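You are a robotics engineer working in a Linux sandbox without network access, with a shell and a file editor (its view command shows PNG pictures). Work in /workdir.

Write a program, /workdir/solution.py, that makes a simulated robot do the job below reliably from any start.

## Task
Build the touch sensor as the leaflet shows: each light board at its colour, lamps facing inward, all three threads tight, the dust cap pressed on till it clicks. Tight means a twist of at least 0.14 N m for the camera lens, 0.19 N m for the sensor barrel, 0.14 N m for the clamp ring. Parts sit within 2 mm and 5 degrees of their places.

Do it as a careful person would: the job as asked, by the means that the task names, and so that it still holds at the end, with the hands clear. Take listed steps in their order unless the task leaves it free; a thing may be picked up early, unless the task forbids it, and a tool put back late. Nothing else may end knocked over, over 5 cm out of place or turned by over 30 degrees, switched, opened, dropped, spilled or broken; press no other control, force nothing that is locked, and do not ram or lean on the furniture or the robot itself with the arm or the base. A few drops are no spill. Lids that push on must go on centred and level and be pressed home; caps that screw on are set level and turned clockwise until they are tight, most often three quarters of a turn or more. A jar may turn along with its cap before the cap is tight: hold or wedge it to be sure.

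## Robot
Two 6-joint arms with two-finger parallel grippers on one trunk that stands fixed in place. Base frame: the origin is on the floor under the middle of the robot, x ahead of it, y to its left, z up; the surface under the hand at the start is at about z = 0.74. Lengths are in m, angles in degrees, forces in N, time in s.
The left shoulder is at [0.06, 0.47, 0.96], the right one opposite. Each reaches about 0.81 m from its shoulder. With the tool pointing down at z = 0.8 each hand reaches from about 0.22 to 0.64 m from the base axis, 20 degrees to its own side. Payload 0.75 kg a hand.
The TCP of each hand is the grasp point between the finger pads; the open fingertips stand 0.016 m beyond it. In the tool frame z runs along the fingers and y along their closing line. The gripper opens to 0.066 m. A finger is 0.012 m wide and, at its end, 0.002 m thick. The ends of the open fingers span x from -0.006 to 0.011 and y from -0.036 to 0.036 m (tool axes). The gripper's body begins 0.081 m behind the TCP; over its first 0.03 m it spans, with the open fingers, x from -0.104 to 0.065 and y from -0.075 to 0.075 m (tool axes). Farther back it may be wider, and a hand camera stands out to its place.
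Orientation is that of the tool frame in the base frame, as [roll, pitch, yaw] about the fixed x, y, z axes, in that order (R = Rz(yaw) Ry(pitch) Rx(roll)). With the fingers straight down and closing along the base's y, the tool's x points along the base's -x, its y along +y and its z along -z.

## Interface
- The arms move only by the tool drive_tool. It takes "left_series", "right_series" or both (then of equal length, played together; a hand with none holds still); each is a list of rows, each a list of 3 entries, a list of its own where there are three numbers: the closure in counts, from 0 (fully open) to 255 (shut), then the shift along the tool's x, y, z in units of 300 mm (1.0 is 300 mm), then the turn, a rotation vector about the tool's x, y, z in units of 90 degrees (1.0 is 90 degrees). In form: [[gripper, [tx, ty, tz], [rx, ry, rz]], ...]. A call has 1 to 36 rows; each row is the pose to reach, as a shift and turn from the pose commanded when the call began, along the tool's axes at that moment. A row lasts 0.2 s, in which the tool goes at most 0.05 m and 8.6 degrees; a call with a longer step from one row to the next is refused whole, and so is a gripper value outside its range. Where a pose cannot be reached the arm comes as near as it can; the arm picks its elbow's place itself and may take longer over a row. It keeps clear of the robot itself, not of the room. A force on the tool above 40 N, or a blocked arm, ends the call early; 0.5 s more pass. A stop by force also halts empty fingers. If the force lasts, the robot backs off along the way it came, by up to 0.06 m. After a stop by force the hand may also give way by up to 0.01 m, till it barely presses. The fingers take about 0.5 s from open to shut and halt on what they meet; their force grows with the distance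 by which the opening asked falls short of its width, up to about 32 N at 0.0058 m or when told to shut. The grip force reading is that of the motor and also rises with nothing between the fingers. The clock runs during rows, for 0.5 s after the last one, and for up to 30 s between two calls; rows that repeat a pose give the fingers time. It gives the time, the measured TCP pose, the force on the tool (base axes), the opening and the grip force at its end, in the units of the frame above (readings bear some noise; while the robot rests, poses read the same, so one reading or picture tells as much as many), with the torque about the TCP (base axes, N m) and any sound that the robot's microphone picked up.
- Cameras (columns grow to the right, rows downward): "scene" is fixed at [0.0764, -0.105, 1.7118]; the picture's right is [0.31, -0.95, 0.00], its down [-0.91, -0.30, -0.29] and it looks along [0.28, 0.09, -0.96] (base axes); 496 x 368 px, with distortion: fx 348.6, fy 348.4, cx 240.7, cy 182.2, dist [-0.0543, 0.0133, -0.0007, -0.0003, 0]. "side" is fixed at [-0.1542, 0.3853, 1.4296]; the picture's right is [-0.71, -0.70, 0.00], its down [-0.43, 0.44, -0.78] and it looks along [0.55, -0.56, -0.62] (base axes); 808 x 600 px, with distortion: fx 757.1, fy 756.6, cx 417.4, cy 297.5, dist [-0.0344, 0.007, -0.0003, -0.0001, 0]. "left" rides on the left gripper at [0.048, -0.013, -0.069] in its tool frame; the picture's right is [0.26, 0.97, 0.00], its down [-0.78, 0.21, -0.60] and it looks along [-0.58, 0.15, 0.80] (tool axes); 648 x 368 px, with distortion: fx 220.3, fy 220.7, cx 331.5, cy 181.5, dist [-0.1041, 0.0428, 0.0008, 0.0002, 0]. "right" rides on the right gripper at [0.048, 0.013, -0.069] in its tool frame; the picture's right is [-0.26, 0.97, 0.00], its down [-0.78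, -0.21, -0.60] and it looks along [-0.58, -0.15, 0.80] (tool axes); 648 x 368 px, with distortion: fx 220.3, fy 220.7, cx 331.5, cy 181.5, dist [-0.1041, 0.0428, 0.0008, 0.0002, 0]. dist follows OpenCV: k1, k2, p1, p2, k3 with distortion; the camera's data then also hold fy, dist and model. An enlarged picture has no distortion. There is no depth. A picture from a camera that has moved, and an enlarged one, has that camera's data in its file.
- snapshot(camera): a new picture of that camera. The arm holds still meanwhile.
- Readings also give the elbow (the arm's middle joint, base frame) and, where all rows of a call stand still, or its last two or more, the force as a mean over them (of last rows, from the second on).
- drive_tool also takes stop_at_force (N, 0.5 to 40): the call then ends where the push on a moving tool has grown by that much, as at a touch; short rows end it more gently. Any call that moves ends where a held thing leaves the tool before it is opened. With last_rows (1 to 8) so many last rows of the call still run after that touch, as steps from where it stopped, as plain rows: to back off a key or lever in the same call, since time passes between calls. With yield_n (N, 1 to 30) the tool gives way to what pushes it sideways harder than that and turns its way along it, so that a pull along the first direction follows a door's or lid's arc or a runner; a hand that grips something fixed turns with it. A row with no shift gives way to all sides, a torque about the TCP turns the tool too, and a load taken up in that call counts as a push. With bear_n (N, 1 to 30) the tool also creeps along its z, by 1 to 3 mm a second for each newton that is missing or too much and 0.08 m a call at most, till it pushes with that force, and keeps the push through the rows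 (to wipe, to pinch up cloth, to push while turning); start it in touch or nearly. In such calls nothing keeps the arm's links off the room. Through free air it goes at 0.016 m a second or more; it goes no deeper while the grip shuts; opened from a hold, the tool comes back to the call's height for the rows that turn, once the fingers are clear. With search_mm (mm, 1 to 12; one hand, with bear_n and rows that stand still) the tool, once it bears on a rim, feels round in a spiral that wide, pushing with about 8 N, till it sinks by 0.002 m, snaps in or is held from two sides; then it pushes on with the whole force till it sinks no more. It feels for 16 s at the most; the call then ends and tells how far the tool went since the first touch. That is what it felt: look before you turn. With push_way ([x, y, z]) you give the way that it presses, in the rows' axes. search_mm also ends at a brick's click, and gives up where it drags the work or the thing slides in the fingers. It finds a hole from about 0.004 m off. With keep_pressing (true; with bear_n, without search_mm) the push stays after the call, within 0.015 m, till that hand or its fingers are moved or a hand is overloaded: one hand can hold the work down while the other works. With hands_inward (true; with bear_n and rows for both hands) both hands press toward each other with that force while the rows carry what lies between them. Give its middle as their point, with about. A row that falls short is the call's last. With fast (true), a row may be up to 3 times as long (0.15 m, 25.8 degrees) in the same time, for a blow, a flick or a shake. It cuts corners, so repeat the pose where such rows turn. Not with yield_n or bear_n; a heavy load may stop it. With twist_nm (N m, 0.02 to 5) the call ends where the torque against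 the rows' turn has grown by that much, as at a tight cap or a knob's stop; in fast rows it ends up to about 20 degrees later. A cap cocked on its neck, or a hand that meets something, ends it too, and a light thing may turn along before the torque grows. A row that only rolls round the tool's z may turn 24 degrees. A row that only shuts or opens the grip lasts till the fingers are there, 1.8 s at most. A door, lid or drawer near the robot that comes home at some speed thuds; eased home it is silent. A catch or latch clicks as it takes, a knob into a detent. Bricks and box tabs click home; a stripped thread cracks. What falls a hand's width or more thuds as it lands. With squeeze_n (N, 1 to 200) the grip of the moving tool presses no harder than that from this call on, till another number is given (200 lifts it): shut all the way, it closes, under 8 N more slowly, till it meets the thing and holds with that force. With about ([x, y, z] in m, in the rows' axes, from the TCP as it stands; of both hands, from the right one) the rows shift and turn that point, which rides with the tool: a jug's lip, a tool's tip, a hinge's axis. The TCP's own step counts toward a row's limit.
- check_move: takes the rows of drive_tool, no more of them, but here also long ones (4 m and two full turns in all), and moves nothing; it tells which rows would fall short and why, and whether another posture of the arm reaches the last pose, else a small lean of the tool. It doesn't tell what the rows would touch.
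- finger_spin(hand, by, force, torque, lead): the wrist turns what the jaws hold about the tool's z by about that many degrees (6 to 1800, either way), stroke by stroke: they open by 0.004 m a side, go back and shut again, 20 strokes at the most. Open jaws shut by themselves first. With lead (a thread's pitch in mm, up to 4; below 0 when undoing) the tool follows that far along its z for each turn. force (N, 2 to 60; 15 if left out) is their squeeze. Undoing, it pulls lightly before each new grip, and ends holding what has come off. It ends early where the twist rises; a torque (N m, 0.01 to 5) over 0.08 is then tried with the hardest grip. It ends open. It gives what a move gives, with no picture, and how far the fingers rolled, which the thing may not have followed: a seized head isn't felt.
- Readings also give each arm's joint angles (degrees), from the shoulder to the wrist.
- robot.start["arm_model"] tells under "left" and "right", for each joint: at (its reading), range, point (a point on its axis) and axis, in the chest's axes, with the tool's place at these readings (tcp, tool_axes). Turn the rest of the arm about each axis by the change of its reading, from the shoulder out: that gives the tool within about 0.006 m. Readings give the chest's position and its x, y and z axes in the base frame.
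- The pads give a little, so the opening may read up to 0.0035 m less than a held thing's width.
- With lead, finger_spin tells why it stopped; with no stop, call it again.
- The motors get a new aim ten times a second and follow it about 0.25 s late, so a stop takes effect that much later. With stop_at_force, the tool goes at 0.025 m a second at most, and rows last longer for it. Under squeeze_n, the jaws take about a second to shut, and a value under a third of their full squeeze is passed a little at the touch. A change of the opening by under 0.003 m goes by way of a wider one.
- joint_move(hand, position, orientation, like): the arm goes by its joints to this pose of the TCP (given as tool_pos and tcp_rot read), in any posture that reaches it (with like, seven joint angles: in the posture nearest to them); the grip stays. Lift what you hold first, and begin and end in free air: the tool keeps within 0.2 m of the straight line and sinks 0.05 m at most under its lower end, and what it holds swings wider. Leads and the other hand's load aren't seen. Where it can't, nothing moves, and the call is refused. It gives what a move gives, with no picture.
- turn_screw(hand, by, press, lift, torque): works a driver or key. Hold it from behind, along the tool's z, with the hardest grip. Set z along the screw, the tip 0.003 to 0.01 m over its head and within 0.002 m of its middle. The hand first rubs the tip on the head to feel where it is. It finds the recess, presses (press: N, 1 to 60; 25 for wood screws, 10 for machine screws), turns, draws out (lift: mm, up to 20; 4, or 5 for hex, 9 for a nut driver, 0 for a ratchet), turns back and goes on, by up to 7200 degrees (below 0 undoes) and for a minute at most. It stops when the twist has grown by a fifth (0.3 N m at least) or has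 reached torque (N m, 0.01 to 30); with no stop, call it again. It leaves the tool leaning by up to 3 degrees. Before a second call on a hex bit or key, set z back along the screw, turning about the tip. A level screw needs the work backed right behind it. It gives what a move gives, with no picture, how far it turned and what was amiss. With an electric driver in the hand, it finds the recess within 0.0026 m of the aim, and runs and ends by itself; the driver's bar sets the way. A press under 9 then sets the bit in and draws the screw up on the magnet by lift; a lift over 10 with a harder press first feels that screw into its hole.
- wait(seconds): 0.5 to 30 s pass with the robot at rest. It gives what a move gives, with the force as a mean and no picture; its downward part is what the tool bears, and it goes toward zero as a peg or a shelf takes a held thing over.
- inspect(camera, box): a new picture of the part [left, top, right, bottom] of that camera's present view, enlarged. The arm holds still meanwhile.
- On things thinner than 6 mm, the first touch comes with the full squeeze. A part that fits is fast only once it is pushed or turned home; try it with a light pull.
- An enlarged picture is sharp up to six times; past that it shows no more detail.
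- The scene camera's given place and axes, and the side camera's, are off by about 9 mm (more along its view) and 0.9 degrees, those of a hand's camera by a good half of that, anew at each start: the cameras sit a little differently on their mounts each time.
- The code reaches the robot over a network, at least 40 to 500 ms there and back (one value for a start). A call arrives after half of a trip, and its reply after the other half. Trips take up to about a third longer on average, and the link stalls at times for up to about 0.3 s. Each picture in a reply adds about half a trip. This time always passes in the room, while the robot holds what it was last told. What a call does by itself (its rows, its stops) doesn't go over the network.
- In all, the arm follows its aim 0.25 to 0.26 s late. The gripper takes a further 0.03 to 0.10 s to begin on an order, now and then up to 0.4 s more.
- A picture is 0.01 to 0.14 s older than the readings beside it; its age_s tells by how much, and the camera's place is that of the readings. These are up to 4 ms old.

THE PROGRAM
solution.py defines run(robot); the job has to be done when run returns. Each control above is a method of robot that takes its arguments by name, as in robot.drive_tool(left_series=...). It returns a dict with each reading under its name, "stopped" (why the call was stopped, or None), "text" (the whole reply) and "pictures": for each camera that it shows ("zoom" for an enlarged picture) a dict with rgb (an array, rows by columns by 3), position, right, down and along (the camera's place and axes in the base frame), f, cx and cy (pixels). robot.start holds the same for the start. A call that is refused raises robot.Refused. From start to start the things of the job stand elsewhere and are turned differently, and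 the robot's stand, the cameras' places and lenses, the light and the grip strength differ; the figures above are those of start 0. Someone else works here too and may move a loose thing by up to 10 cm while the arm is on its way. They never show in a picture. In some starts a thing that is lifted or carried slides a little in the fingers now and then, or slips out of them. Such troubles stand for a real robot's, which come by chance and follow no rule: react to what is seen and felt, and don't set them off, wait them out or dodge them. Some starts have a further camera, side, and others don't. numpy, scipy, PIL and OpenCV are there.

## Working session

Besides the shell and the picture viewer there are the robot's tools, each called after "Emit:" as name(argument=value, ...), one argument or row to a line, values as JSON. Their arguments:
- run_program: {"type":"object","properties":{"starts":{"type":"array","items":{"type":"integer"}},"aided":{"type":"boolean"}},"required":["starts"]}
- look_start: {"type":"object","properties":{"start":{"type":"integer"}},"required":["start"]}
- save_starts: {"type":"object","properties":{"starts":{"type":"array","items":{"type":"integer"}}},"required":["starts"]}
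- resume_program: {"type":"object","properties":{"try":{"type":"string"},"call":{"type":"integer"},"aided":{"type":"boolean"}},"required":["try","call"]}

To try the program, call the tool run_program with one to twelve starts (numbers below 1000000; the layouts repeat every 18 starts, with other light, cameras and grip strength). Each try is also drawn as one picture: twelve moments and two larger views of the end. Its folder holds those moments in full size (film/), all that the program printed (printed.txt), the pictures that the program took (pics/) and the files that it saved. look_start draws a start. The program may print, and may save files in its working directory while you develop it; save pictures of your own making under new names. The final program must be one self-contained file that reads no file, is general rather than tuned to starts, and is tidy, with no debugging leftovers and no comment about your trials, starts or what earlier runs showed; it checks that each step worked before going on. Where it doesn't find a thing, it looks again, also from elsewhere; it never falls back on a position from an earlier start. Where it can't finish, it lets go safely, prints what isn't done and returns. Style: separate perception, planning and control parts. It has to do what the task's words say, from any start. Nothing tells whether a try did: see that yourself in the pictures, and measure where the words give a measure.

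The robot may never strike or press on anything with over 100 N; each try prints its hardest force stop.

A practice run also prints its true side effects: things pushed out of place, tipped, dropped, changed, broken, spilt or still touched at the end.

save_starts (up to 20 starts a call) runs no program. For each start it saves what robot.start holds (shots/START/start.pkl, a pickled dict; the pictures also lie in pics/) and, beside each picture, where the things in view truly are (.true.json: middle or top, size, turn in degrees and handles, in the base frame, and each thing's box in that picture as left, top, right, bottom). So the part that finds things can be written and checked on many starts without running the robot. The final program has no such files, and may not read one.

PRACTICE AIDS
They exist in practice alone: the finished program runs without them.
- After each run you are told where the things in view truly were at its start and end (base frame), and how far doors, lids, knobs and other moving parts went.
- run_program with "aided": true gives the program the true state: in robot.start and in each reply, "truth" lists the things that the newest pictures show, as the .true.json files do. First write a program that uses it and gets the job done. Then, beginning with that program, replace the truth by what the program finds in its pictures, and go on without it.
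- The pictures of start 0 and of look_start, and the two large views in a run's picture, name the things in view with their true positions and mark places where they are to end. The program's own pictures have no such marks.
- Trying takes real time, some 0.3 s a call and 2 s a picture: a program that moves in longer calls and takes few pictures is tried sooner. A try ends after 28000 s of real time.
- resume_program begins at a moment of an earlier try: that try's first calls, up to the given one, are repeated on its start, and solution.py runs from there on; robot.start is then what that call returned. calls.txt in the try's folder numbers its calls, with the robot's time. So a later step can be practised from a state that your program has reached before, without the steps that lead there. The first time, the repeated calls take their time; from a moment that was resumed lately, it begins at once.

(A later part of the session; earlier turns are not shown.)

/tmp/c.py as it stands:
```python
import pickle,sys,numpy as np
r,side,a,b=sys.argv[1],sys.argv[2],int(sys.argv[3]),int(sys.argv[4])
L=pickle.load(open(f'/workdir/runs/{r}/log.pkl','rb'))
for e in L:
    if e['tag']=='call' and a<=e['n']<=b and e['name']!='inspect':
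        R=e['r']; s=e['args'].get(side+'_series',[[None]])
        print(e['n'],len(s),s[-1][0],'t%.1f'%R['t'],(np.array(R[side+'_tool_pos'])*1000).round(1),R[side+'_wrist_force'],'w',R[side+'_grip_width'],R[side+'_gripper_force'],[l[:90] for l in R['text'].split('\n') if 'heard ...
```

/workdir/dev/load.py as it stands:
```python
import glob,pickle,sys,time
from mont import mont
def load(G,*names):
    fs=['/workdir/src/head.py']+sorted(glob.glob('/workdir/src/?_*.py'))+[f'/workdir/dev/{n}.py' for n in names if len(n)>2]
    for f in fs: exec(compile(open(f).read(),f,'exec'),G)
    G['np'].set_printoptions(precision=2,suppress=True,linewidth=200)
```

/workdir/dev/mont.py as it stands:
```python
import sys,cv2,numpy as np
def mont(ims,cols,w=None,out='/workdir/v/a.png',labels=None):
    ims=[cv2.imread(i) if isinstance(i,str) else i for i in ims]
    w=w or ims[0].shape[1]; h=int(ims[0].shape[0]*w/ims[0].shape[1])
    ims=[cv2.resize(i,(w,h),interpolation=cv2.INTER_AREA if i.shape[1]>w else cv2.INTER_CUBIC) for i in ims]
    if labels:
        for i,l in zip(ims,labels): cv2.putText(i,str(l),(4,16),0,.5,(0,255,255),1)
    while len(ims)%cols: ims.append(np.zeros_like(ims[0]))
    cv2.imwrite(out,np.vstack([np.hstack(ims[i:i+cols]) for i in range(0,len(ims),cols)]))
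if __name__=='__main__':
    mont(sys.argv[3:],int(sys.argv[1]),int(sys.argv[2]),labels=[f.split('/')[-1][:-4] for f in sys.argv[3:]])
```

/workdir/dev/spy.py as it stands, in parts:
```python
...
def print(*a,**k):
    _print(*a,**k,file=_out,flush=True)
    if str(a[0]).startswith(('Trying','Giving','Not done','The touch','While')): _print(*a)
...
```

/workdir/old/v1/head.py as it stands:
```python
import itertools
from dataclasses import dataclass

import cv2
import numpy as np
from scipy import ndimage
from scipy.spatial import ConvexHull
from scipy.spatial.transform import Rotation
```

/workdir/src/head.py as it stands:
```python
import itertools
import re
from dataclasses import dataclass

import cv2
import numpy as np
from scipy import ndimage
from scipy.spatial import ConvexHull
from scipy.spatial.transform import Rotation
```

```bash
cd /workdir; cat dev/fits.py; python3 /tmp/c.py 037_start6 left 526 556; for r in runs/03[0-9]_*; do grep -A14 "^PLACE clear" $r/out.txt 2>/dev/null | grep -E "PLACE|at grip|gripped|window held|entered" | tr '\n' '|' | cut -c1-420; echo " <- $r"; done
```

```text
# fits.py RUN cols width calls... : draw the fits made on these pictures
import sys; sys.path.insert(0,'/workdir/dev')
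from load import *
load(globals(),'over')
def loadlog(r):
    L=pickle.load(open(f'/workdir/runs/{r}/log.pkl','rb')); Z={e['n']:e['zoom'] for e in L if e['tag']=='call' and e.get('zoom')}
    return L,Z
def viewof(z): return View(dict(z,rgb=cv2.imdecode(z['rgb'],1)))
if __name__=='__main__':
    cols,w=int(sys.argv[1]),int(sys.argv[2]); ims=[]
    for a in sys.argv[3:]:
        if '_' in a: L,Z=loadlog(a); continue
        raw=a.endswith('r'); n=int(a.rstrip('r')); v=viewof(Z[n])
        items=[] if raw else [(globals()[e['shape'][0]] if e['shape'] else finger_shape(e['width']),e['pose'],e['bl'],(0,0,255)) for e in L if e['tag']=='fit' and e['n']==n]
        im=draw(v,items,1); m=(im.shape[1]-int(im.shape[0]*1.2))//2; im=im[:,m:im.shape[1]-m]; im=cv2.resize(im,(w,int(w/1.2)),interpolation=cv2.INTER_AREA); cv2.putText(im,a,(4,14),0,.5,(0,255,255),1); ims.append(im)
    while len(ims)%cols: ims.append(ims[0]*0)
    cv2.imwrite('/workdir/v/a.png',np.vstack([np.hstack(ims[i:i+cols]) for i in range(0,len(ims),cols)]))
526 11 0 t954.3 [388.6 -53.8 776.8] [2.5, -2.7, 5.5] w 0.0661 0.0 
529 1 39 t955.8 [388.6 -54.9 776. ] [-0.5, 1.8, 5.3] w 0.056 0.1 
530 7 39 t957.9 [390.5 -54.  762.1] [-1.8, 2.2, 5.3] w 0.056 0.1 
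531 9 39 t960.3 [385.7 -52.5 761.2] [13.0, -17.5, -9.6] w 0.056 0.0 
532 2 39 t961.5 [384.  -50.8 757.1] [-2.4, 2.1, 4.7] w 0.056 0.1 
533 3 39 t962.8 [383.3 -49.9 754.2] [-11.6, 14.8, 4.9] w 0.056 0.1 
534 1 255 t964.2 [383.3 -50.1 754.2] [-8.0, 10.2, 5.7] w 0.0445 19.0 
535 9 255 t966.6 [383.4 -51.1 776.9] [13.2, -18.2, -9.9] w 0.0445 19.3 
536 10 255 t969.2 [540.9  47.6 834.3] [-18.4, 14.7, 3.2] w 0.0445 19.6 
537 6 255 t971.1 [543.1  45.4 826.2] [-18.0, 14.6, 2.4] w 0.0445 19.4 
540 7 255 t973.9 [537.4  44.4 815.4] [-2.9, 3.2, 3.6] w 0.0445 19.2 
541 6 255 t975.7 [539.5  47.4 813.6] [0.9, -2.0, -1.0] w 0.0445 19.3 
542 7 255 t977.8 [540.4  44.2 816.7] [-4.3, 3.1, -8.9] w 0.0445 19.0 
543 5 255 t979.4 [539.3  44.6 817.1] [14.7, -11.7, -7.1] w 0.0445 20.0 
544 4 255 t980.8 [539.5  45.3 817. ] [22.0, -17.6, -5.7] w 0.0445 19.8 
545 2 255 t981.8 [540.4  45.8 818. ] [5.5, -4.8, 5.5] w 0.0445 18.7 
546 6 255 t983.6 [539.6  45.4 812. ] [4.6, -3.9, 6.8] w 0.0445 19.1 
547 2 255 t984.6 [539.2  45.2 811.1] [3.4, -2.0, 8.3] w 0.0445 19.4 
548 1 255 t985.4 [539.   45.2 810.5] [3.5, -2.0, 9.0] w 0.0445 18.9 
549 1 255 t986.2 [539.   45.2 810.3] [3.7, -3.3, 10.5] w 0.0445 19.2 
551 2 255 t987.6 [538.8  45.1 810.3] [-10.6, 7.4, -2.1] w 0.0445 19.4 
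552 1 39 t988.6 [539.3  44.9 810.8] [4.1, -3.2, -1.7] w 0.0554 0.1 
553 8 39 t990.8 [541.6  44.1 832. ] [3.2, -3.1, -9.0] w 0.0554 0.0 
554 1 0 t991.8 [542.1  44.3 834.1] [9.6, -8.2, -6.6] w 0.0661 0.1 
 <- runs/030_start11
 <- runs/030_start8
 <- runs/030_start9
 <- runs/031_start3
PLACE clear window r30 c0.9 t 1907|  at grip [-0.7 -1.4 -0. ][-0.1 -0.  -0.3]|  gripped 44.3 19.3|PLACE clear window r30 c0.9 t 1938|  at grip [-0.3  1.8  0.5][ 0.4 -0.1 -0.2]|  gripped 44.3 18.3|   see#902 clear window held 0.59 139 [-0.7  0.   0.2][ 0.   0.3 -0. ]|
 <- runs/031_start8
PLACE clear window l10 c1.0 t 793|  at grip [ 1.8 -0.1 -0.4][ 0.3 -0.3  0. ]|  gripped 44.4 17.9|   see#342 clear window held 0.53 139 [-0.3 -0.   0.1][-0.2 -0.1  0. ]|PLACE clear window l0 c3.0 t 832|  at grip [ 0.4 -0.5 -0.6][-0. -0. -0.]|  gripped 44.4 19.5|   see#363 clear window held 0.52 140 [ 0.6 -0.1  0. ][ 0.2  0.2 -0. ]|PLACE gel dome l25 c0.6 t 865|
 <- runs/031_start9
 <- runs/032_start3
 <- runs/032_start8
PLACE clear window r-30 c5.7 t 1533|  at grip [ 1.2  2.  -1.9][ 0.5 -0.1  0.1]|  gripped 44.4 19.1|   see#830 clear window held 0.75 131 [-0.2  0.3  0.2][-0.4  0.6 -0.2]|   see#834 clear window held 0.86 123 [0.5 0.  0.3][-0.1 -0.1 -0. ]|   entered#834 [-0.9  0.5 -0.3][-0.2  0.1  0.1]|
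 <- runs/033_start0
PLACE clear window r0 c0.5 t 909|  at grip [-2.  -1.7 -1.9][ 0.   0.5 -0.2]|  gripped 44.2 17.9|   see#458 clear window held 0.70 137 [-0.6  0.1 -0.2][ 0.1 -0.2  0. ]|   see#465 clear window held 0.48 136 [ 1.   0.1 -0.7][-0.7  1.   0. ]|
 <- runs/033_start1
PLACE clear window l15 c0.7 t 860|  at grip [ 0.3 -1.1 -1.2][-0.3 -0.1  0.3]|  gripped 44.2 17.0|   see#438 clear window held 0.65 140 [ 0.6 -0.1  4.1][ 0.   0.1 -0. ]|   see#445 clear window held 0.70 120 [-0.1  0.   0.1][-0.1 -0.3  0. ]|   entered#445 [-0.3 -0.1 -0.2][-0.1 -0.4 -0.4]|
 <- runs/033_start14
PLACE clear window l20 c0.8 t 897|  at grip [ 0.6 -0.6 -0.9][ 0.1 -0.7 -0.1]|  gripped 44.9 19.1|   see#514 clear window held 0.67 144 [0.4 0.1 0.2][-0.   0.1  0. ]|   see#522 clear window held 0.77 124 [-1.5  0.   0.2][ -0.  -11.4  -0. ]|   entered#522 [ 0.8 -1.2  1.2][-9.  -7.7 -0.6]|PLACE clear window l20 c12.7 t 949|  at grip [0.2 0.4 0.4][ 0.1  0.1 -0.2]|  gripped 44.1 19.2|   see#546 clear window held 0.26 148 
 <- runs/033_start2
 <- runs/033_start3
PLACE clear window r35 c1.9 t 1670|  at grip [ 0.3 -1.2 -0.2][-0.7 -0.1 -0.2]|  gripped 44.5 19.0|   see#837 clear window held 0.58 142 [ 0.3  0.1 -0.3][-0.1  0.2  0.1]|   see#841 clear window held 0.52 115 [ 0.  0. -0.][ 0.   0.1 -0. ]|   entered#841 [-0.4  0.  -0.2][0.  0.2 0.1]|
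 <- runs/033_start4
PLACE clear window l35 c1.3 t 883|  at grip [ 0.1 -0.6  0.1][ 0.3 -0.2 -0.5]|  gripped 44.5 18.0|   see#492 clear window held 0.65 142 [-0.2  0.2  0.2][-0.2  0.1  0.2]|   see#501 clear window held 0.70 115 [-0.   0.1  0.1][-0.1  0.1  0.1]|   entered#501 [-1.   0.7  0.6][ 0.5  0.1 -0.1]|
 <- runs/033_start6
PLACE clear window r30 c0.8 t 1066|  at grip [-0.8 -1.3 -1.6][-0.3  0.4 -0.1]|  gripped 44.3 17.3|   see#553 clear window held 0.56 140 [-0.4  0.1 -0. ][-0.2 -0.1  0.1]|   see#562 clear window held 0.50 116 [ 0.   0.1 -0.1][-0.1  0.1  0.1]|   entered#562 [-0.1 -0.3 -0.1][-0.1  0.2  0.1]|
 <- runs/033_start8
 <- runs/034_start1
 <- runs/035_start0
PLACE clear window r0 c0.3 t 1040|  at grip [-0.1 -1.  -0.6][-0.1  0.  -0.2]|  gripped 44.6 17.0|   see#546 clear window held 0.70 136 [-0.2 -0.  -0.2][ 0.1 -0.1 -0. ]|   see#554 clear window held 0.67 121 [ 0.  0. -0.][-0.   0.1  0. ]|   entered#554 [-0.2  0.5  0.5][ 0.2 -0.1 -0.1]|
 <- runs/036_start1
PLACE clear window l35 c1.0 t 950|  at grip [-3.2  0.4  0.3][0.3 0.7 0. ]|  gripped 44.5 19.0|   see#539 clear window held 0.63 140 [-0.2  0.2 -0.1][-0.   0.1  0. ]|   see#550 clear window held 0.60 113 [-1.2  0.1  0.5][-0.1 -7.7  0.1]|   entered#550 [0.3 0.1 0.7][-6.9 -4.3 -0.1]|PLACE clear window l35 c14.0 t 998|  at grip [-2.   0.1 -2.5][ 0.2  0.5 -0.1]|  gripped 51.0 18.2|PLACE clear window l-35 c14.4 t 1014|  at
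 <- runs/037_start6
```

```bash
cd /workdir; sed -n '/^PLACE clear/,/^PLACE gel/p' runs/033_start2/out.txt | grep -v travel | cut -c1-150
```

```text
PLACE clear window l20 c0.8 t 897
   see#498 clear window 0.77 152 [0.1 0.6 0.2][-0.  0.  0.]
   see#499 clear window 0.76 152 [0.1 0.1 0. ][-0.1  0.   0. ]
  at grip [ 0.6 -0.6 -0.9][ 0.1 -0.7 -0.1]
  gripped 44.9 19.1
   see#513 base 0.90 138 [ 0.1  0.2 -0.3][-0.2 -0.1 -0. ]
   see#514 clear window held 0.67 144 [0.4 0.1 0.2][-0.   0.1  0. ]
   sunk#515 to 62.7 [-0.8  0.2 62.4][ 0.1  0.1 -0.1]
   lined up#517 [0.5 0.2 3.5][ 0.1  0.  -0. ]
   inside#520 [ 0.8 -1.   0.4][-0.3 -0.3 -0. ]
   see#522 clear window held 0.77 124 [-1.5  0.   0.2][ -0.  -11.4  -0. ]
   entered#522 [ 0.8 -1.2  1.2][-9.  -7.7 -0.6]
   see#527 base 0.86 129 [0.2 0.1 0.2][-0.2 -0.1 -0. ]
   see#528 clear window 0.51 90 [-1.7  1.6 -2.2][ 0.9 -0.6  0. ]
  INSPECT clear window [-1.4  1.9 -2.2][ 0.8 -0.7  0. ] TRUTH [449.  -1.] z [48. 74.] yaw 175.0 tilt 12
   see#530 base 0.89 176 [-0.1  0.1  0. ][-0.1  0.1 -0.1]
   see#531 clear window 0.41 86 [ 0.9  0.1 -1.2][ 1.6 -2.2  0. ]
   see#533 base 0.94 181 [ 0.1 -0.2  0.5][ 0.1 -0.   0. ]
   see#534 clear window 0.56 87 [-2.6  0.4 -3. ][ 0.  -0.1 -0. ]
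  INSPECT clear window [-2.5  0.9 -3. ][ 0.  -0.1 -0. ] TRUTH [449.  -1.] z [48. 74.] yaw 175.0 tilt 12
Trying again: the clear window is not on its seat.
PLACE clear window l20 c12.7 t 949
  at grip [0.2 0.4 0.4][ 0.1  0.1 -0.2]
  gripped 44.1 19.2
   see#545 base 0.91 139 [ 0.1  0.1 -0.1][-0.1 -0.2 -0. ]
   see#546 clear window held 0.26 148 [ 2.6 -0.6  2.7][ 2.1 -3.  -0.7]
   see#547 clear window held 0.28 147 [ 0.5 -1.2  3.5][ 1.2 -5.8 -0.4]
Trying again: the clear window is not seen in the fingers.
PLACE clear window l-20 c10.9 t 978
  at grip [-1.3  0.3 -1. ][0.  0.2 0.3]
  gripped 50.3 18.3
Trying again: the fingers did not close on the clear window.
PLACE clear window r25 c11.2 t 1001
  at grip [-1.4  1.1  0.3][ 0.1 -0.1  0.4]
  gripped 46.0 19.0
   see#585 base 0.87 75 [-0.1 -0.1 -0.2][ 0.2 -0.3 -0. ]
   see#586 clear window held 0.32 148 [5.3 0.6 1.4][-0.6 -0.3  0.3]
   see#587 clear window held 0.31 151 [5.1 0.4 1.6][-1.3 -0.1  0.6]
Trying again: the clear window is not seen in the fingers.
PLACE clear window l25 c8.3 t 1057
  at grip [-0.1  0.4 -0. ][0.1 0.3 0.1]
  gripped 50.3 18.3
Trying again: the fingers did not close on the clear window.
PLACE clear window r25 c8.6 t 1084
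  at grip [-0.6 -0.4 -0.4][0.1 0.2 0.1]
  gripped 44.1 18.6
   see#615 base 0.90 74 [-0.1 -0.2 -0. ][ 0.  -0.1 -0. ]
   see#616 clear window held 0.61 139 [-2.4  0.2 -1.7][-0.1  0.   0. ]
   sunk#617 to 62.7 [ 0.2 -0.8 61.6][ 0.1  0.1 -0.3]
   lined up#620 [-0.2 -0.1  3.5][ 0. -0.  0.]
   inside#623 [-0.3 -0.9  0.2][-0.1  0.2 -0.3]
   sunk#624 to 53.2 [ 0.2  0.4 52.9][ 0.1  0.1 -0.3]
   see#629 clear window held 0.68 113 [ 0.1 -0.  -0. ][ 0.   0.3 -0. ]
   entered#629 [0.3 0.6 0.8][-0.1  0.2 -0.1]
   see#634 base 0.83 76 [-0.2 -0.  -0.1][ 0.1 -0.2 -0. ]
   see#635 clear window 0.80 116 [-0.8  0.6  0.7][-0.1 -0.1 -0. ]
  INSPECT clear window [-0.4  0.9  0.7][-0.1 -0.  -0. ] TRUTH [448.   1.] z [52. 64.] yaw -163.0 tilt 0
KEEP place gel dome call 635
PLACE gel dome r25 c0.3 t 1133
```

```bash
cd /workdir; grep -n -B6 -A3 STOPPED runs/033_start4/out.txt | cut -c1-170 | head -50; for r in 033_start0 033_start4; do sed -n '/^PLACE blue/,/^PLACE sensor/p' runs/$r/out.txt | grep -v -E "travel|base 0" | cut -c1-150 | head -40; echo; done
```

```text
283-   entered#601 [-0.3  1.7  0.5][-4.5 -4.8 -1.4]
284-   straighten [-0.7  1.4  4.8][ 6.4 -1.5 -1.4]
285-   see#603 blue light board held 0.87 23 [-0.2 -0.   0.1][-0.1 -0.1 -0.2]
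286-   straighten [-0.5  0.8  0.1][ 2.8 -0.5 -0.6]
287-   see#605 blue light board held 0.14 22 [0.7 0.1 0.2][ 0.3 -2.1  0.1]
288-   straighten [ 1.5  5.4 -4.6][ 5.3 -0.5 -1.7]
289:   STOPPED stopped in row 3 (left hand): the force on the tool passed its limit at 44 N (the readings are from after the stop); the commanded pose is now the measured
290-   see#607 blue light board held 0.15 22 [ 0.1  0.  -0.9][ 0.5 -3.9 -0.7]
291:   STOPPED stopped in row 1 (left hand): the force on the tool passed its limit at 40 N (the readings are from after the stop); the commanded pose is now the measured
292-   see#612 base 0.86 237 [-0.1 -0.1  0.2][0.  0.1 0. ]
293-   see#613 blue light board 0.73 83 [0.2 0.3 0.4][ 5.7 -3.5 -0.1]
294-  INSPECT blue light board [-0.4  0.1  0.4][ 0.2  6.7 -0.1] TRUTH [539. -16.] z [18. 47.] yaw 150.0 tilt 7
PLACE blue light board r-35 c7.7 az-90 lo25 ah4 dr3 t 1122
   see#613 blue light board 0.81 73 [-0.2 -1.3 -0. ][ 0.1  0.2 -0.3]
   see#614 blue light board 0.83 73 [ 0.1 -0.   0. ][ 0.  -0.1 -0.1]
  at grip [1.4 0.4 0.3][ 0.1 -0.6  0.1]
  gripped 1.8 19.9
   see#627 blue light board held 0.90 33 [0.8 0.2 0.9][ 0.1  2.3 -0. ]
   sunk#628 to 43.6 [-0.8 -2.4 43.2][ 0.   0.1 -0.1]
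   sunk#629 to 30.2 [ 0.4  0.7 30.4][ 0.3  0.  -0. ]
   lined up#633 [-0.6  0.7  4.1][ 0.3 -0.2  0.2]
   see#638 blue light board held 0.96 32 [-0.   0.8  1. ][-2.1  0.6 -0.1]
   sunk#639 to 30.2 [-0.  -1.9 30. ][-0.1  0.1 -0.2]
   lined up#640 [0.5 0.4 3.3][-0. -0. -0.]
   inside#643 [ 0.3  1.3 -0.2][ 0.1 -0.2  0.1]
   see#644 blue light board held 0.91 29 [0.9 0.1 0.9][-0.5  2.4  0.6]
   entered#644 [ 0.5  1.1 -0. ][-0.9 -2.3 -0.7]
   straighten [-1.3  1.1  3.1][ 2.4  0.3 -0.7]
   see#646 blue light board held 0.91 29 [-1.2 -0.2 -1.3][ 0.8 -3.5 -1. ]
   straighten [ 0.3 -1.3  4.3][-3.4  0.3  1.4]
   see#648 blue light board held 0.88 29 [1.1 0.1 0.6][-0.1  2.6  0.2]
   straighten [0.1 0.9 3. ][ 2.2 -0.  -0.3]
   see#650 blue light board held 0.86 32 [ 1.9  0.2 -0.2][-0.1  3.7  0.4]
   see#656 blue light board 0.84 70 [-0.4 -0.7  1.1][-5.8  2.9 -0.4]
  INSPECT blue light board [ 0.8 -0.   1.1][ 0.4 -6.5 -0.4] TRUTH [490. -64.] z [18. 47.] yaw 150.0 tilt 6
   see#659 blue light board 0.80 83 [ 0.3 -0.4  0.3][-5.4  2.2 -0.7]
  INSPECT blue light board [0.2 0.5 0.3][ 0.8 -5.8 -0.7] TRUTH [490. -64.] z [18. 47.] yaw 150.0 tilt 6
Trying again: the blue light board is not on its seat.
PLACE blue light board r25 c1.5 az-180 lo20 ah-2 dr0 t 1227
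  at grip [ 1.8 -0.1 -1.1][-0.  -0.4 -0.2]
  gripped 15.2 19.4
   see#675 blue light board held 0.75 62 [-0.3  0.4  0.6][ 0.2 -0.9  0.3]
   sunk#676 to 43.6 [-1.6 -1.4 43.1][0.1 0.3 0.1]
   sunk#677 to 30.2 [-0.2  0.8 29.5][0.2 0.  0.3]
   lined up#678 [-0.5 -0.5  2.3][-0.2  0.   0.3]
   inside#680 [ 0.   0.1 -1.2][-0.1  0.1  0.1]
   see#682 blue light board held 0.89 39 [ 0.6  0.1 -0.5][-0.   0.8  0.3]
   entered#682 [ 0.1 -0.2  0.6][-0.8  0.5 -0.1]
   straighten [0.5 0.2 0.6][-0.1 -1.  -0.1]
   see#688 blue light board 0.88 59 [-0.3 -0.1  0.5][ 0.7 -1.   0.3]
  INSPECT blue light board [ 0.3 -0.2  0.5][0.5 1.1 0.3] TRUTH [489. -65.] z [18. 47.] yaw 151.0 tilt 0
KEEP place sensor barrel call 688

PLACE blue light board l30 c10.4 az90 lo25 ah-2 dr4 t 1164
   see#581 blue light board 0.89 67 [ 1.  -2.4 -0.4][ 0.4  0.2 -0.3]
   see#582 blue light board 0.91 67 [-0. -0.  0.][ 0.  -0.1 -0. ]
  at grip [-0.2 -0.2 -2.9][-0.2 -0.1 -0.5]
  gripped 3.1 31.8
   see#594 blue light board held 0.89 50 [-0.4 -1.5  0.9][ 2.7 -0.6 -0.4]
   sunk#595 to 43.2 [-3.  -0.2 38.3][0.4 0.6 0.1]
   sunk#596 to 30.2 [-0.5  2.5 26.1][0.5 0.4 0.3]
   lined up#600 [-0.1  1.6 -3.8][0.2 0.3 0.1]
   inside#600 [-0.1  1.6 -0.4][0.2 0.3 0.1]
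   see#601 blue light board held 0.90 31 [-2.8 -0.8  0.2][ 2.1 -6.8  0.3]
   entered#601 [-0.3  1.7  0.5][-4.5 -4.8 -1.4]
   straighten [-0.7  1.4  4.8][ 6.4 -1.5 -1.4]
   see#603 blue light board held 0.87 23 [-0.2 -0.   0.1][-0.1 -0.1 -0.2]
   straighten [-0.5  0.8  0.1][ 2.8 -0.5 -0.6]
   see#605 blue light board held 0.14 22 [0.7 0.1 0.2][ 0.3 -2.1  0.1]
   straighten [ 1.5  5.4 -4.6][ 5.3 -0.5 -1.7]
   STOPPED stopped in row 3 (left hand): the force on the tool passed its limit at 44 N (the readings are from after the stop); the commanded pose is 
   see#607 blue light board held 0.15 22 [ 0.1  0.  -0.9][ 0.5 -3.9 -0.7]
   STOPPED stopped in row 1 (left hand): the force on the tool passed its limit at 40 N (the readings are from after the stop); the commanded pose is 
   see#613 blue light board 0.73 83 [0.2 0.3 0.4][ 5.7 -3.5 -0.1]
  INSPECT blue light board [-0.4  0.1  0.4][ 0.2  6.7 -0.1] TRUTH [539. -16.] z [18. 47.] yaw 150.0 tilt 7
   see#618 blue light board 0.63 97 [0.6 0.6 0.3][ 5.3 -3.5  0.2]
  INSPECT blue light board [-0.8  0.2  0.3][0.3 6.4 0.2] TRUTH [539. -16.] z [18. 47.] yaw 150.0 tilt 7
Trying again: the blue light board is not on its seat.
PLACE blue light board r30 c2.0 az-180 lo20 ah0 dr0 t 1252
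  at grip [-0.5  0.3  0.5][-0.1 -0.1  0. ]
  gripped 15.1 17.0
   see#633 blue light board held 0.80 61 [-0.5  0.6  0.1][-0.3 -3.9  1.1]
   sunk#634 to 43.2 [-2.4 -1.8 41. ][-0.4  0.1  0.2]
   sunk#635 to 30.2 [ 0.4 -0.7 28.7][ 0.2 -0.2  0. ]
   lined up#636 [ 0.3 -0.5  1.8][-0.  -0.   0.1]
   inside#638 [0.3 0.3 0.6][ 0.1 -0.1  0.1]
   sunk#639 to 19.8 [-0.5  0.1 18.4][-0.1 -0.1  0. ]
   see#640 blue light board held 0.86 38 [ 0.7  0.  -0.2][ 0.1  1.7 -0.1]
   entered#640 [-0.7  0.3 -0. ][-1.6  0.6  0. ]
   straighten [ 0.8 -0.6  0.1][ 0.3 -1.7  0. ]
   see#646 blue light board 0.85 59 [-0.4  0.3  0.9][-2.1  0.5  0. ]
  INSPECT blue light board [-0.  -0.5  0.9][ 0.6 -2.1  0. ] TRUTH [540. -14.] z [18. 47.] yaw 151.0 tilt 4
KEEP place sensor barrel call 646
```

```bash
cd /workdir; grep -h "INSPECT .* board" runs/03*/out.txt | python3 -c "
import sys,re,numpy as np
for l in sys.stdin:
    m=re.findall(r'\[([^\]]*)\]',l)
    if 'TRUTH' not in l: continue
    r=np.array(m[1].split(),float); print('%.1f/%s'%(np.hypot(r[0],r[1]),l.split()[-1]),end=' ')
"; echo; ls runs/033_start4; cat runs/033_start4/printed.txt | tail -8 | cut -c1-300; grep -h "^PLACE.*board" runs/033*/out.txt | cut -c7-70
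```

```text
0.6/0 1.1/0 4.6/0 0.5/0 1.0/0 2.3/2 0.1/0 1.0/0 3.0/4 6.5/6 5.9/6 1.2/0 0.7/0 0.8/0 0.5/0 0.7/0 2.9/5 0.6/0 0.7/0 0.1/0 0.2/0 5.7/0 0.4/0 0.6/0 3.2/4 6.7/7 6.4/7 2.2/4 1.0/0 2.6/3 0.3/0 1.3/0 0.8/0 2.8/0 
calls.txt
film
film.png
keep_1026.pkl
keep_1062.pkl
keep_119.pkl
keep_461.pkl
keep_504.pkl
keep_53.pkl
keep_543.pkl
keep_579.pkl
keep_646.pkl
keep_682.pkl
keep_818.pkl
keep_847.pkl
keep_877.pkl
keep_88.pkl
keep_907.pkl
log.pkl
out.txt
pics
printed.txt
solution.py
Trying again: the camera lens does not get tight.
Trying again: the camera lens does not get tight.
Trying again: the blue light board is not on its seat.
The touch sensor is built.
real 2825 s, cpu 53 s, sim 2216 s, 1082 calls
red light board r35 c3.1 az0 lo24 ah5 dr3 t 988
green light board l30 c1.9 az-180 lo20 ah-2 dr0 t 1046
blue light board r-35 c7.7 az-90 lo25 ah4 dr3 t 1122
blue light board r25 c1.5 az-180 lo20 ah-2 dr0 t 1227
red light board r10 c0.1 az0 lo22 ah5 dr0 t 471
green light board l35 c1.6 az-180 lo20 ah0 dr0 t 543
blue light board r10 c4.6 az0 lo22 ah5 dr2 t 630
red light board l15 c1.0 az0 lo22 ah5 dr2 t 468
green light board l10 c0.1 az-180 lo22 ah-2 dr0 t 516
blue light board l10 c2.7 az0 lo22 ah5 dr2 t 570
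red light board l30 c2.7 az0 lo24 ah5 dr4 t 451
green light board l15 c0.2 az-180 lo20 ah-2 dr0 t 491
blue light board l25 c4.5 az90 lo25 ah-2 dr4 t 547
red light board l55 c9.1 az0 lo25 ah5 dr4 t 1017
green light board l30 c2.5 az-180 lo20 ah-2 dr0 t 1094
blue light board l30 c10.4 az90 lo25 ah-2 dr4 t 1164
blue light board r30 c2.0 az-180 lo20 ah0 dr0 t 1252
red light board l45 c4.4 az0 lo24 ah5 dr4 t 449
green light board l25 c0.6 az-180 lo20 ah-2 dr0 t 512
blue light board l30 c4.9 az90 lo25 ah-2 dr4 t 564
red light board l45 c3.8 az0 lo24 ah5 dr4 t 603
green light board l25 c0.4 az-180 lo20 ah-2 dr0 t 666
blue light board l-25 c6.2 az-90 lo25 ah5 dr4 t 724
```

```bash
cd /workdir; grep "INSPECT .* board" runs/03*/out.txt | grep -v "tilt 0" | cut -c6-150; cat dev/load.py; sed -n 1,167p src/c_vision.py
```

```text
031_start9/out.txt:  INSPECT green light board [0.  0.4 0.9][-0.2 -2.3 -0. ] TRUTH [439. 114.] z [18. 47.] yaw 30.0 tilt 2
033_start0/out.txt:  INSPECT green light board [-0.1  0.   0.2][-0.3 -3.   0.4] TRUTH [490. -36.] z [18. 47.] yaw 30.0 tilt 4
033_start0/out.txt:  INSPECT blue light board [ 0.8 -0.   1.1][ 0.4 -6.5 -0.4] TRUTH [490. -64.] z [18. 47.] yaw 150.0 tilt 6
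033_start0/out.txt:  INSPECT blue light board [0.2 0.5 0.3][ 0.8 -5.8 -0.7] TRUTH [490. -64.] z [18. 47.] yaw 150.0 tilt 6
033_start14/out.txt:  INSPECT green light board [-0.2  0.3  0.7][-0.5 -2.9  0.1] TRUTH [490. 114.] z [18. 47.] yaw 30.0 tilt 5
033_start4/out.txt:  INSPECT green light board [0.  0.2 0.1][-0.5 -3.2  0.4] TRUTH [540.  14.] z [18. 47.] yaw 30.0 tilt 4
033_start4/out.txt:  INSPECT blue light board [-0.4  0.1  0.4][ 0.2  6.7 -0.1] TRUTH [539. -16.] z [18. 47.] yaw 150.0 tilt 7
033_start4/out.txt:  INSPECT blue light board [-0.8  0.2  0.3][0.3 6.4 0.2] TRUTH [539. -16.] z [18. 47.] yaw 150.0 tilt 7
033_start4/out.txt:  INSPECT blue light board [-0.  -0.5  0.9][ 0.6 -2.1  0. ] TRUTH [540. -14.] z [18. 47.] yaw 151.0 tilt 4
033_start6/out.txt:  INSPECT green light board [ 0.5 -0.2  0.5][-0.3 -2.6 -0.2] TRUTH [540.  64.] z [18. 47.] yaw 30.0 tilt 3
import glob,pickle,sys,time
from mont import mont
def load(G,*names):
    fs=['/workdir/src/head.py']+sorted(glob.glob('/workdir/src/?_*.py'))+[f'/workdir/dev/{n}.py' for n in names if len(n)>2]
    for f in fs: exec(compile(open(f).read(),f,'exec'),G)
    G['np'].set_printoptions(precision=2,suppress=True,linewidth=200)
# ======================================================================
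# Perception: fitting shapes to pictures
# ======================================================================
class View:
    """A picture without distortion."""

    def __init__(self, picture):
        self.raw = picture["rgb"].astype(np.float32)
        self.rgb = cv2.GaussianBlur(self.raw, (0, 0), 0.7)
        self.focal = picture["f"]
        self.centre = np.array([picture["cx"], picture["cy"]])
        self.size = np.array(self.rgb.shape[1::-1])
        self.pose = camera_pose(picture)
        detail = self.rgb - cv2.GaussianBlur(self.rgb, (0, 0), 2.0)
        self.grain = max(0.5, 1.5 * float(np.median(np.linalg.norm(detail, axis=2))))

    def pixels(self, points):
        return self.centre + self.focal * points[..., :2] / np.maximum(points[..., 2:], 1e-3)

    def holds(self, pixels, margin=2):
        return ((pixels > margin) & (pixels < self.size - 1 - margin)).all(axis=-1)

    def normals(self, points, directions):
        """Unit normals, in the picture, of edges through the points."""
        along = self.pixels(points + directions * 1e-5) - self.pixels(points)
        along /= np.linalg.norm(along, axis=-1, keepdims=True) + 1e-12
        return np.stack([along[..., 1], -along[..., 0]], axis=-1)

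    def edge_field(self, blur):
        """Per pixel, the edge's doubled angle as a vector, of length near 1 on a clear edge."""
        smooth = cv2.GaussianBlur(self.rgb, (0, 0), 0.5 + blur / 2)
        dx, dy = (cv2.Sobel(smooth, cv2.CV_32F, *order, scale=1 / 8) for order in ((1, 0), (0, 1)))
        xx, yy, xy = (dx * dx).sum(axis=2), (dy * dy).sum(axis=2), (dx * dy).sum(axis=2)
        floor = (1.5 + self.grain) ** 2 / (1 + blur / 2) ** 2
        return np.dstack([xx - yy, 2 * xy]) / (xx + yy + floor)[..., None]

    def edge_candidates(self, pixels, normals, reach, keep=4):
        """Offsets along the normals and strengths (0 to 1) of the clearest edges within reach."""
        offsets = np.arange(-reach - 1.5, reach + 1.51, 0.5)
        along = normals[:, ::-1] * [1, -1]
        across = pixels[:, None] + offsets[None, :, None] * normals[:, None]
        profile = sum(sample(self.rgb, across + k * along[:, None], cv2.INTER_CUBIC)
                      for k in (-2, 0, 2)) / 3
        slope = np.linalg.norm(profile[:, 2:] - profile[:, :-2], axis=2)
        before, here, after = slope[:, :-2], slope[:, 1:-1], slope[:, 2:]
        clear = np.where((here >= before) & (here > after), np.maximum(here - 1.2 * self.grain, 0), 0)
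        where = offsets[2:-2] + 0.25 * (before - after) / np.minimum(before - 2 * here + after, -1e-6)
        best = np.argsort(-clear, axis=1)[:, :keep]
        clear = np.take_along_axis(clear, best, axis=1)
        where = np.where(clear > 0, np.take_along_axis(where, best, axis=1), 0)
        share = np.sqrt(clear / (clear[:, :1] + 1e-6))
        return where, share * clear / (clear + 1.5 + self.grain)


def camera_pose(picture):
    axes = np.c_[picture["right"], picture["down"], picture["along"]]
    return frame(picture["position"], Rotation.from_matrix(axes).as_matrix())


def sample(image, pixels, how=cv2.INTER_LINEAR):
    """The image's values at a two-dimensional array of pixels."""
    return cv2.remap(image, np.ascontiguousarray(pixels, np.float32), None, how)


@dataclass
class Fit(Estimate):
    """A shape's pose in a camera's frame; support is the share of its edges that were found."""
    support: float
    count: int

    @property
    def merit(self):
        return self.support * min(1.0, self.count / 40)


def refine(view, shape, guess, covariance, blockers=(), reaches=(6, 3, 2), start=None):
    """Pull the shape's edges onto those of the picture, held back by the guess's covariance."""
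    pose = guess if start is None else start
    belief = information = np.linalg.inv(covariance)
    for reach in reaches:
        edges = shape.seen_edges(pose, blockers)
        points = apply(pose, edges[:, :3])
        inside = view.holds(view.pixels(points), reach + 3)
        if inside.sum() < 12:
            return Fit(guess, covariance, 0.0, 0)
        points, edges = points[inside], edges[inside]
        normals = view.normals(points, edges[:, 3:] @ pose[:3, :3].T)
        where, strength = view.edge_candidates(view.pixels(points), normals, reach)
        push = np.c_[normals, -(normals * points[:, :2]).sum(axis=1) / points[:, 2]]
        push *= view.focal / points[:, 2:]
        jacobian = np.c_[push, np.cross(points - pose[:3, 3], push)]
        strayed, step = difference(pose, guess), np.zeros(6)
        for width in np.geomspace(reach * 0.6, max(0.6, reach * 0.25), 6):
            miss = where - (jacobian @ step)[:, None]
            weight = strength * np.exp(-0.5 * (miss / width) ** 2)
            total = weight.sum(axis=1)
            target = (weight * where).sum(axis=1) / (total + 1e-9)
            trust = total / (total + 0.2) / max(1.0, width) ** 2
            information = belief + jacobian.T @ (jacobian * trust[:, None])
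            step = np.linalg.solve(information, jacobian.T @ (trust * target) - belief @ strayed)
        pose = nudged(pose, step)
    found = (np.minimum(2 * strength, 1) * np.exp(-0.5 * (miss / 0.7) ** 2)).max(axis=1)
    return Fit(pose, np.linalg.inv(information), float(found.mean()), len(found))


def best_shifts(view, shape, pose, shifts, field, blockers=()):
    """How well the shape's edges agree with the picture's for each shift of the pose."""
    edges = shape.seen_edges(pose, blockers)
    edges = edges[::max(1, len(edges) // 120)]
    if len(edges) < 8:
        return np.zeros(len(shifts))
    points = apply(pose, edges[:, :3])
    nx, ny = view.normals(points, edges[:, 3:] @ pose[:3, :3].T).T
    doubled = np.c_[nx * nx - ny * ny, 2 * nx * ny]
    scores = [(sample(field, view.pixels(points[None] + some[:, None])) * doubled).sum(axis=2).mean(axis=1)
              for some in np.array_split(shifts, 1 + len(shifts) // 4000)]
    return np.concatenate(scores)


def search(view, shape, guess, covariance, blockers=(), turns=(np.zeros(3),), tries=4):
    """Fits of the shape, best first, from a search over the shifts that the covariance allows."""
    ray = unit(guess[:3, 3])
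    pixel = guess[2, 3] / view.focal
    sideways = unit(np.cross(ray, [0, 1, 0]))
    axes = np.c_[sideways, np.cross(ray, sideways), ray]
    local = axes.T @ covariance[:3, :3] @ axes
    extent = 2.5 * np.sqrt(np.diag(local)[:2])
    stride = max(1.5 * pixel, extent.max() / 30)
    grid = np.stack(np.meshgrid(*(np.arange(-int(e / stride), int(e / stride) + 1) * stride
                                  for e in extent)), axis=-1).reshape(-1, 2)
    flat = np.linalg.inv(local[:2, :2])
    grid = grid[((grid @ flat) * grid).sum(axis=1) < 2.6 ** 2]
    slope = flat @ local[:2, 2]
    depth = np.sqrt(max(local[2, 2] - slope @ local[:2, 2], 0))
    levels = min(3, int(2 * depth / (0.03 * guess[2, 3])))
    shifts = np.vstack([np.c_[grid, grid @ slope + d]
                        for d in np.arange(-levels, levels + 1) * 2 * depth / max(levels, 1)]) @ axes.T
    field = view.edge_field(stride / pixel)
    starts = []
    for turn in turns:
        pose = nudged(guess, np.r_[0, 0, 0, turn])
        scores = best_shifts(view, shape, pose, shifts, field, blockers)
        for _ in range(tries):
            best = int(scores.argmax())
            starts.append((scores[best], shifted(pose, shifts[best])))
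            scores[np.linalg.norm(shifts - shifts[best], axis=1) < 4 * stride] = -2
    starts.sort(key=lambda start: -start[0])
    reach = int(np.clip(2 * stride / pixel, 5, 10))
    fits = [refine(view, shape, guess, covariance, blockers, (reach, reach, 4, 3, 2), pose)
            for _, pose in starts[:tries]]
    return sorted(fits, key=lambda fit: -fit.merit)


def enlarged(robot, camera, centre=None, radius=None):
    """A picture that just holds a ball, given in the camera's frame, or else the whole view."""
    lens = robot.start["pictures"][camera]
    size = np.array(lens["rgb"].shape[1::-1], float)
    middle, half = size / 2, size / 2
    if centre is not None:
        flat = centre[:2] / max(centre[2], 1e-3)
        square = min(flat @ flat, 2.5)
        bend = 1 + lens["dist"][0] * square + lens["dist"][1] * square ** 2 if "dist" in lens else 1
        height = lens["f"] * radius / max(centre[2], radius) * np.sqrt(1 + square)
        half = size * np.clip(height / size[1], 1 / 12, 1 / 2)
        middle = np.clip(np.array([lens["cx"], lens["cy"]]) + lens["f"] * bend * flat, half, size - half)
    box = np.r_[np.floor(middle - half), np.ceil(middle + half)].clip(0, np.tile(size, 2))
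    return View(robot.inspect(camera=camera, box=box.astype(int).tolist())["pictures"]["zoom"])
```

```bash
cd /workdir; for r in runs/033*; do awk '/^PLACE.*board/{p=$2" "$5" "$7" "$8" "$9" "$10; n=0; e=""} /entered/{e=$0} /straighten/{s=$0;n++} /INSPECT.*board/{if(p!=""){sub(/ *straighten/,"",s); match($0,/\[.*\] TRUTH/); print p,"n="n,s,"->",substr($0,RSTART,RLENGTH-6),$NF; p=""}}' $r/out.txt; done | tr -s ' '
```

```text
red r35 az0 lo24 ah5 dr3 n=1 [-0. 0.6 3. ][ 0.2 0.5 -0.3] -> [-0.4 0.3 0.4][-0.7 -0.7 -0.8] 0
green l30 az-180 lo20 ah-2 dr0 n=2 [0.3 0.1 0.5][0.3 0. 0.1] -> [-0.1 0. 0.2][-0.3 -3. 0.4] 4
blue r-35 az-90 lo25 ah4 dr3 n=3 [0.1 0.9 3. ][ 2.2 -0. -0.3] -> [ 0.8 -0. 1.1][ 0.4 -6.5 -0.4] 6
blue r25 az-180 lo20 ah-2 dr0 n=1 [0.5 0.2 0.6][-0.1 -1. -0.1] -> [ 0.3 -0.2 0.5][0.5 1.1 0.3] 0
red r10 az0 lo22 ah5 dr0 n=1 [-0.2 -0.2 0.5][-0.1 0.7 -0.4] -> [-0.3 -0.3 0.2][-0. -0.7 -0.1] 0
green l35 az-180 lo20 ah0 dr0 n=1 [-0.1 -0.1 0.4][ 0.1 -0.5 0.1] -> [ 0. 0.1 -0.1][-0.3 0.7 -0.2] 0
blue r10 az0 lo22 ah5 dr2 n=1 [-0.4 0.6 1.8][-0.1 0.7 0.1] -> [-0.1 0.3 0.3][-0. -0.5 -0.1] 0
red l15 az0 lo22 ah5 dr2 n=1 [-0.6 0.2 1.6][ 0.4 0.5 -0.4] -> [-0.2 -0.1 0.4][ 0.2 -0.7 -0.4] 0
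green l10 az-180 lo22 ah-2 dr0 n=1 [0.3 0.3 0.7][ 0.3 -0.4 -0.1] -> [-0.2 0.3 0.7][-0.5 -2.9 0.1] 5
blue l10 az0 lo22 ah5 dr2 n=1 [ 0.1 0.1 -0.4][0.2 1.3 0.2] -> [-0. 0.1 0.1][ 0.3 -0.5 -0. ] 0
red l30 az0 lo24 ah5 dr4 n=1 [-0.6 0.1 4.1][-0.2 1.8 -0.3] -> [-0.6 0. 1. ][ 0.4 -0.6 -0.2] 0
green l15 az-180 lo20 ah-2 dr0 n=2 [ 0.5 -0.3 0.9][ 0.2 -0.6 0. ] -> [ 0.2 -0.5 1. ][-0.1 0.1 -0.1] 0
blue l25 az90 lo25 ah-2 dr4 n=2 [-0.4 0. 3.8][ 1.3 -0.2 -0.1] -> [-0.4 -0. 0.4][ 0.2 0. -0.2] 0
red l55 az0 lo25 ah5 dr4 n=1 [-1.4 -0. 0.8][ 0.5 0.1 -0.1] -> [0.5 0.2 0.9][ 0.8 -5.6 -0.8] 0
green l30 az-180 lo20 ah-2 dr0 n=1 [0.2 0.4 0.2][-0.1 0.7 0.6] -> [0. 0.2 0.1][-0.5 -3.2 0.4] 4
blue l30 az90 lo25 ah-2 dr4 n=3 [ 1.5 5.4 -4.6][ 5.3 -0.5 -1.7] -> [-0.4 0.1 0.4][ 0.2 6.7 -0.1] 7
blue r30 az-180 lo20 ah0 dr0 n=1 [ 0.8 -0.6 0.1][ 0.3 -1.7 0. ] -> [-0. -0.5 0.9][ 0.6 -2.1 0. ] 4
red l45 az0 lo24 ah5 dr4 n=1 [-1. 0.5 1.8][ 0.1 0.2 -0.3] -> [-0.7 0.4 -0.1][ 0.4 -0.9 0.4] 0
green l25 az-180 lo20 ah-2 dr0 n=1 [ 0.1 -0.5 0.5][-0.1 -1.4 0.1] -> [ 0.5 -0.2 0.5][-0.3 -2.6 -0.2] 3
blue l30 az90 lo25 ah-2 dr4 n=1 [ 0. -0.3 2. ][-0.6 0.1 -0.1] -> [ 0.5 0. -0.2][ 0.2 0.2 -0.2] 0
red l45 az0 lo24 ah5 dr4 n=1 [-0.2 0.9 3.4][ 0.2 1.4 -0.3] -> [-0.5 0.1 0.2][ 1.2 -0.6 1.8] 0
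green l25 az-180 lo20 ah-2 dr0 n=1 [0.7 0.1 0. ][ 0.3 -1.9 0.1] -> [0.1 0. 0.2][-0.3 0.7 0. ] 0
blue l-25 az-90 lo25 ah5 dr4 n=1 [ 0.6 -0.5 2.8][-2. 0.5 -0.3] -> [-0.5 1. 1.3][2.4 1.5 0.2] 0
```

```bash
cd /workdir; for r in 033_start0 033_start14 033_start4 033_start6 033_start1; do n=$(grep -B2 "INSPECT green" runs/$r/out.txt | grep -o "see#[0-9]* green" | head -1 | tr -dc 0-9); echo $r $n; python3 /tmp/c.py $r left $((n-9)) $((n-2)) | cut -c1-90; done
```

```text
033_start0 609
600 1 255 t1111.0 [487.1 -27.2 794.5] [5.0, -5.8, 4.1] w 0.0152 19.0 
602 15 255 t1115.1 [485.4 -26.1 793.9] [19.5, -21.1, -7.4] w 0.0152 18.4 
604 2 255 t1116.7 [485.3 -26.1 794.1] [8.8, -7.9, -2.5] w 0.0152 19.2 
605 1 170 t1118.1 [484.9 -25.9 794.1] [-10.7, 10.5, 0.5] w 0.0221 0.1 
606 10 170 t1120.8 [485.8 -25.8 820.6] [-0.6, 0.0, -7.9] w 0.0221 0.1 
607 1 0 t1121.9 [485.5 -26.3 821.6] [7.8, -9.3, -6.5] w 0.066 0.0 
033_start14 286
277 1 255 t560.4 [490.  119.7 800. ] [0.6, 1.0, 7.4] w 0.015 19.0 
278 1 255 t561.3 [490.  119.6 800. ] [-10.2, 7.8, 6.0] w 0.015 19.7 
279 1 255 t562.2 [490.1 119.5 800.1] [-10.4, 7.7, 6.9] w 0.015 19.8 
281 2 255 t564.0 [489.8 119.5 800.2] [11.7, -9.3, -1.5] w 0.015 19.0 
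282 1 170 t565.4 [489.9 119.9 800.1] [11.6, -7.0, -1.8] w 0.0221 0.0 
283 10 170 t568.2 [489.8 120.  826.2] [-1.2, -0.1, -8.3] w 0.0221 0.0 
284 1 0 t569.5 [490.8 120.4 828.5] [-2.7, 0.9, -6.6] w 0.066 0.0 
033_start4 579
570 3 255 t1154.0 [532.1  17.4 801.7] [-7.2, 6.3, 7.2] w 0.0151 18.7 
571 3 255 t1155.4 [532.5  16.1 801.6] [-18.8, 16.0, 9.2] w 0.0151 18.8 
572 1 255 t1156.7 [531.8  17.1 794. ] [-12.6, 12.3, 5.9] w 0.0151 19.0 
574 2 255 t1158.8 [531.9  17.  794. ] [3.0, -4.4, -2.0] w 0.0151 18.7 
575 1 170 t1160.1 [531.7  16.9 794.1] [3.5, -3.7, -2.2] w 0.0221 0.1 
576 10 170 t1163.0 [531.8  17.  820.3] [-2.9, 1.9, -9.6] w 0.0221 0.1 
577 1 0 t1164.3 [533.4  16.4 824.1] [15.5, -12.7, -6.5] w 0.066 0.1 
033_start6 310
301 5 255 t555.0 [534.2  64.  795.8] [4.2, -3.7, 5.5] w 0.0151 19.2 
302 2 255 t556.1 [534.4  63.9 793. ] [6.1, -4.5, 4.9] w 0.0151 18.9 
303 5 255 t557.9 [535.1  64.1 790.5] [-20.2, 15.6, 3.0] w 0.0151 19.4 
305 2 255 t559.2 [535.1  64.  790.4] [-14.8, 12.2, -1.5] w 0.0151 18.8 
306 1 170 t560.2 [536.1  64.6 790.7] [-11.9, 9.8, -1.3] w 0.0221 0.1 
307 10 170 t562.8 [537.3  63.9 816.5] [-3.7, 3.6, -9.0] w 0.0221 0.1 
308 1 0 t564.3 [537.3  63.9 817.5] [-1.6, 0.1, -7.6] w 0.0661 0.1 
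033_start1 318
309 1 255 t620.0 [439.9 -76.4 798.8] [-0.6, 1.0, 5.3] w 0.0152 19.5 
310 6 255 t622.0 [439.9 -76.7 796.7] [-5.2, 6.1, 3.8] w 0.0152 19.5 
311 2 255 t623.1 [439.9 -76.6 795.2] [-11.7, 13.5, 6.2] w 0.0152 19.7 
313 2 255 t624.7 [440.2 -76.4 794.5] [-4.3, 5.3, -1.6] w 0.0152 19.5 
314 1 170 t626.3 [439.9 -76.9 794.9] [-2.0, 1.7, -1.4] w 0.022 0.0 
315 10 170 t629.1 [437.7 -75.5 818.1] [-0.5, -0.2, -8.6] w 0.022 0.1 
316 1 0 t630.2 [438.7 -75.7 820.1] [6.9, -10.7, -7.2] w 0.066 0.1 
```

```bash
cd /workdir; python3 dev/fits.py 2 620 033_start14 280r 280 286r 286; sed -n '/^PLACE green/,/^PLACE blue/p' runs/033_start14/out.txt | cut -c1-140
```

```text
PLACE green light board l10 c0.1 az-180 lo22 ah-2 dr0 t 516
  travel#258 left [ 0.9 -0.9  1.3][-0.3 -0.3  0.1] [  23.2   24.7  106.3    8.7   58.5 -158.8]
   see#259 green light board 0.86 56 [ 1.5 -2.5  0.4][-1.1  1.2  0.7]
   see#260 green light board 0.92 56 [0.1 0.3 0. ][ 0.7 -0.1 -0.6]
  at grip [ 0.1  0.5 -0.3][-0.1  0.1 -0. ]
  gripped 15.0 19.7
  travel#266 left [ 0.3  0.1 -1.7][ 0.3 -0.1 -0.1] [ 36.7  40.7  69.7   7.6  61.1 -24.1]
   see#268 base 0.89 296 [-0.1 -0.2  0.2][ 0.1  0.1 -0. ]
   see#269 green light board held 0.68 56 [ 0.  -0.2 -0. ][-0.4 -0.8 -0.2]
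   sunk#270 to 43.8 [-2.3  3.3 41. ][ 0.2  0.3 -0. ]
   sunk#271 to 30.2 [-1.4  0.8 27.3][0.2 0.2 0. ]
   lined up#272 [-0.2 -0.5  1.2][ 0.   0.1 -0.1]
   inside#274 [ 1.  -0.8 -0.6][-0.3 -0.2 -0. ]
   sunk#275 to 19.8 [-0.6  0.4 19.2][-0.1  0.1 -0.1]
   see#280 green light board held 0.91 31 [0.  0.1 0.2][ 0.3  0.4 -0.1]
   entered#280 [-0.2  0.1  0.7][ 0.2  0.5 -0.1]
   straighten [0.3 0.3 0.7][ 0.3 -0.4 -0.1]
   see#285 base 0.90 275 [ 0.  -0.1  0.2][ 0.1  0.1 -0. ]
   see#286 green light board 0.90 59 [-0.2 -0.3  0.7][2.8 1.  0.1]
  INSPECT green light board [-0.2  0.3  0.7][-0.5 -2.9  0.1] TRUTH [490. 114.] z [18. 47.] yaw 30.0 tilt 5
KEEP place blue light board call 286
PLACE blue light board l10 c2.7 az0 lo22 ah5 dr2 t 570
```

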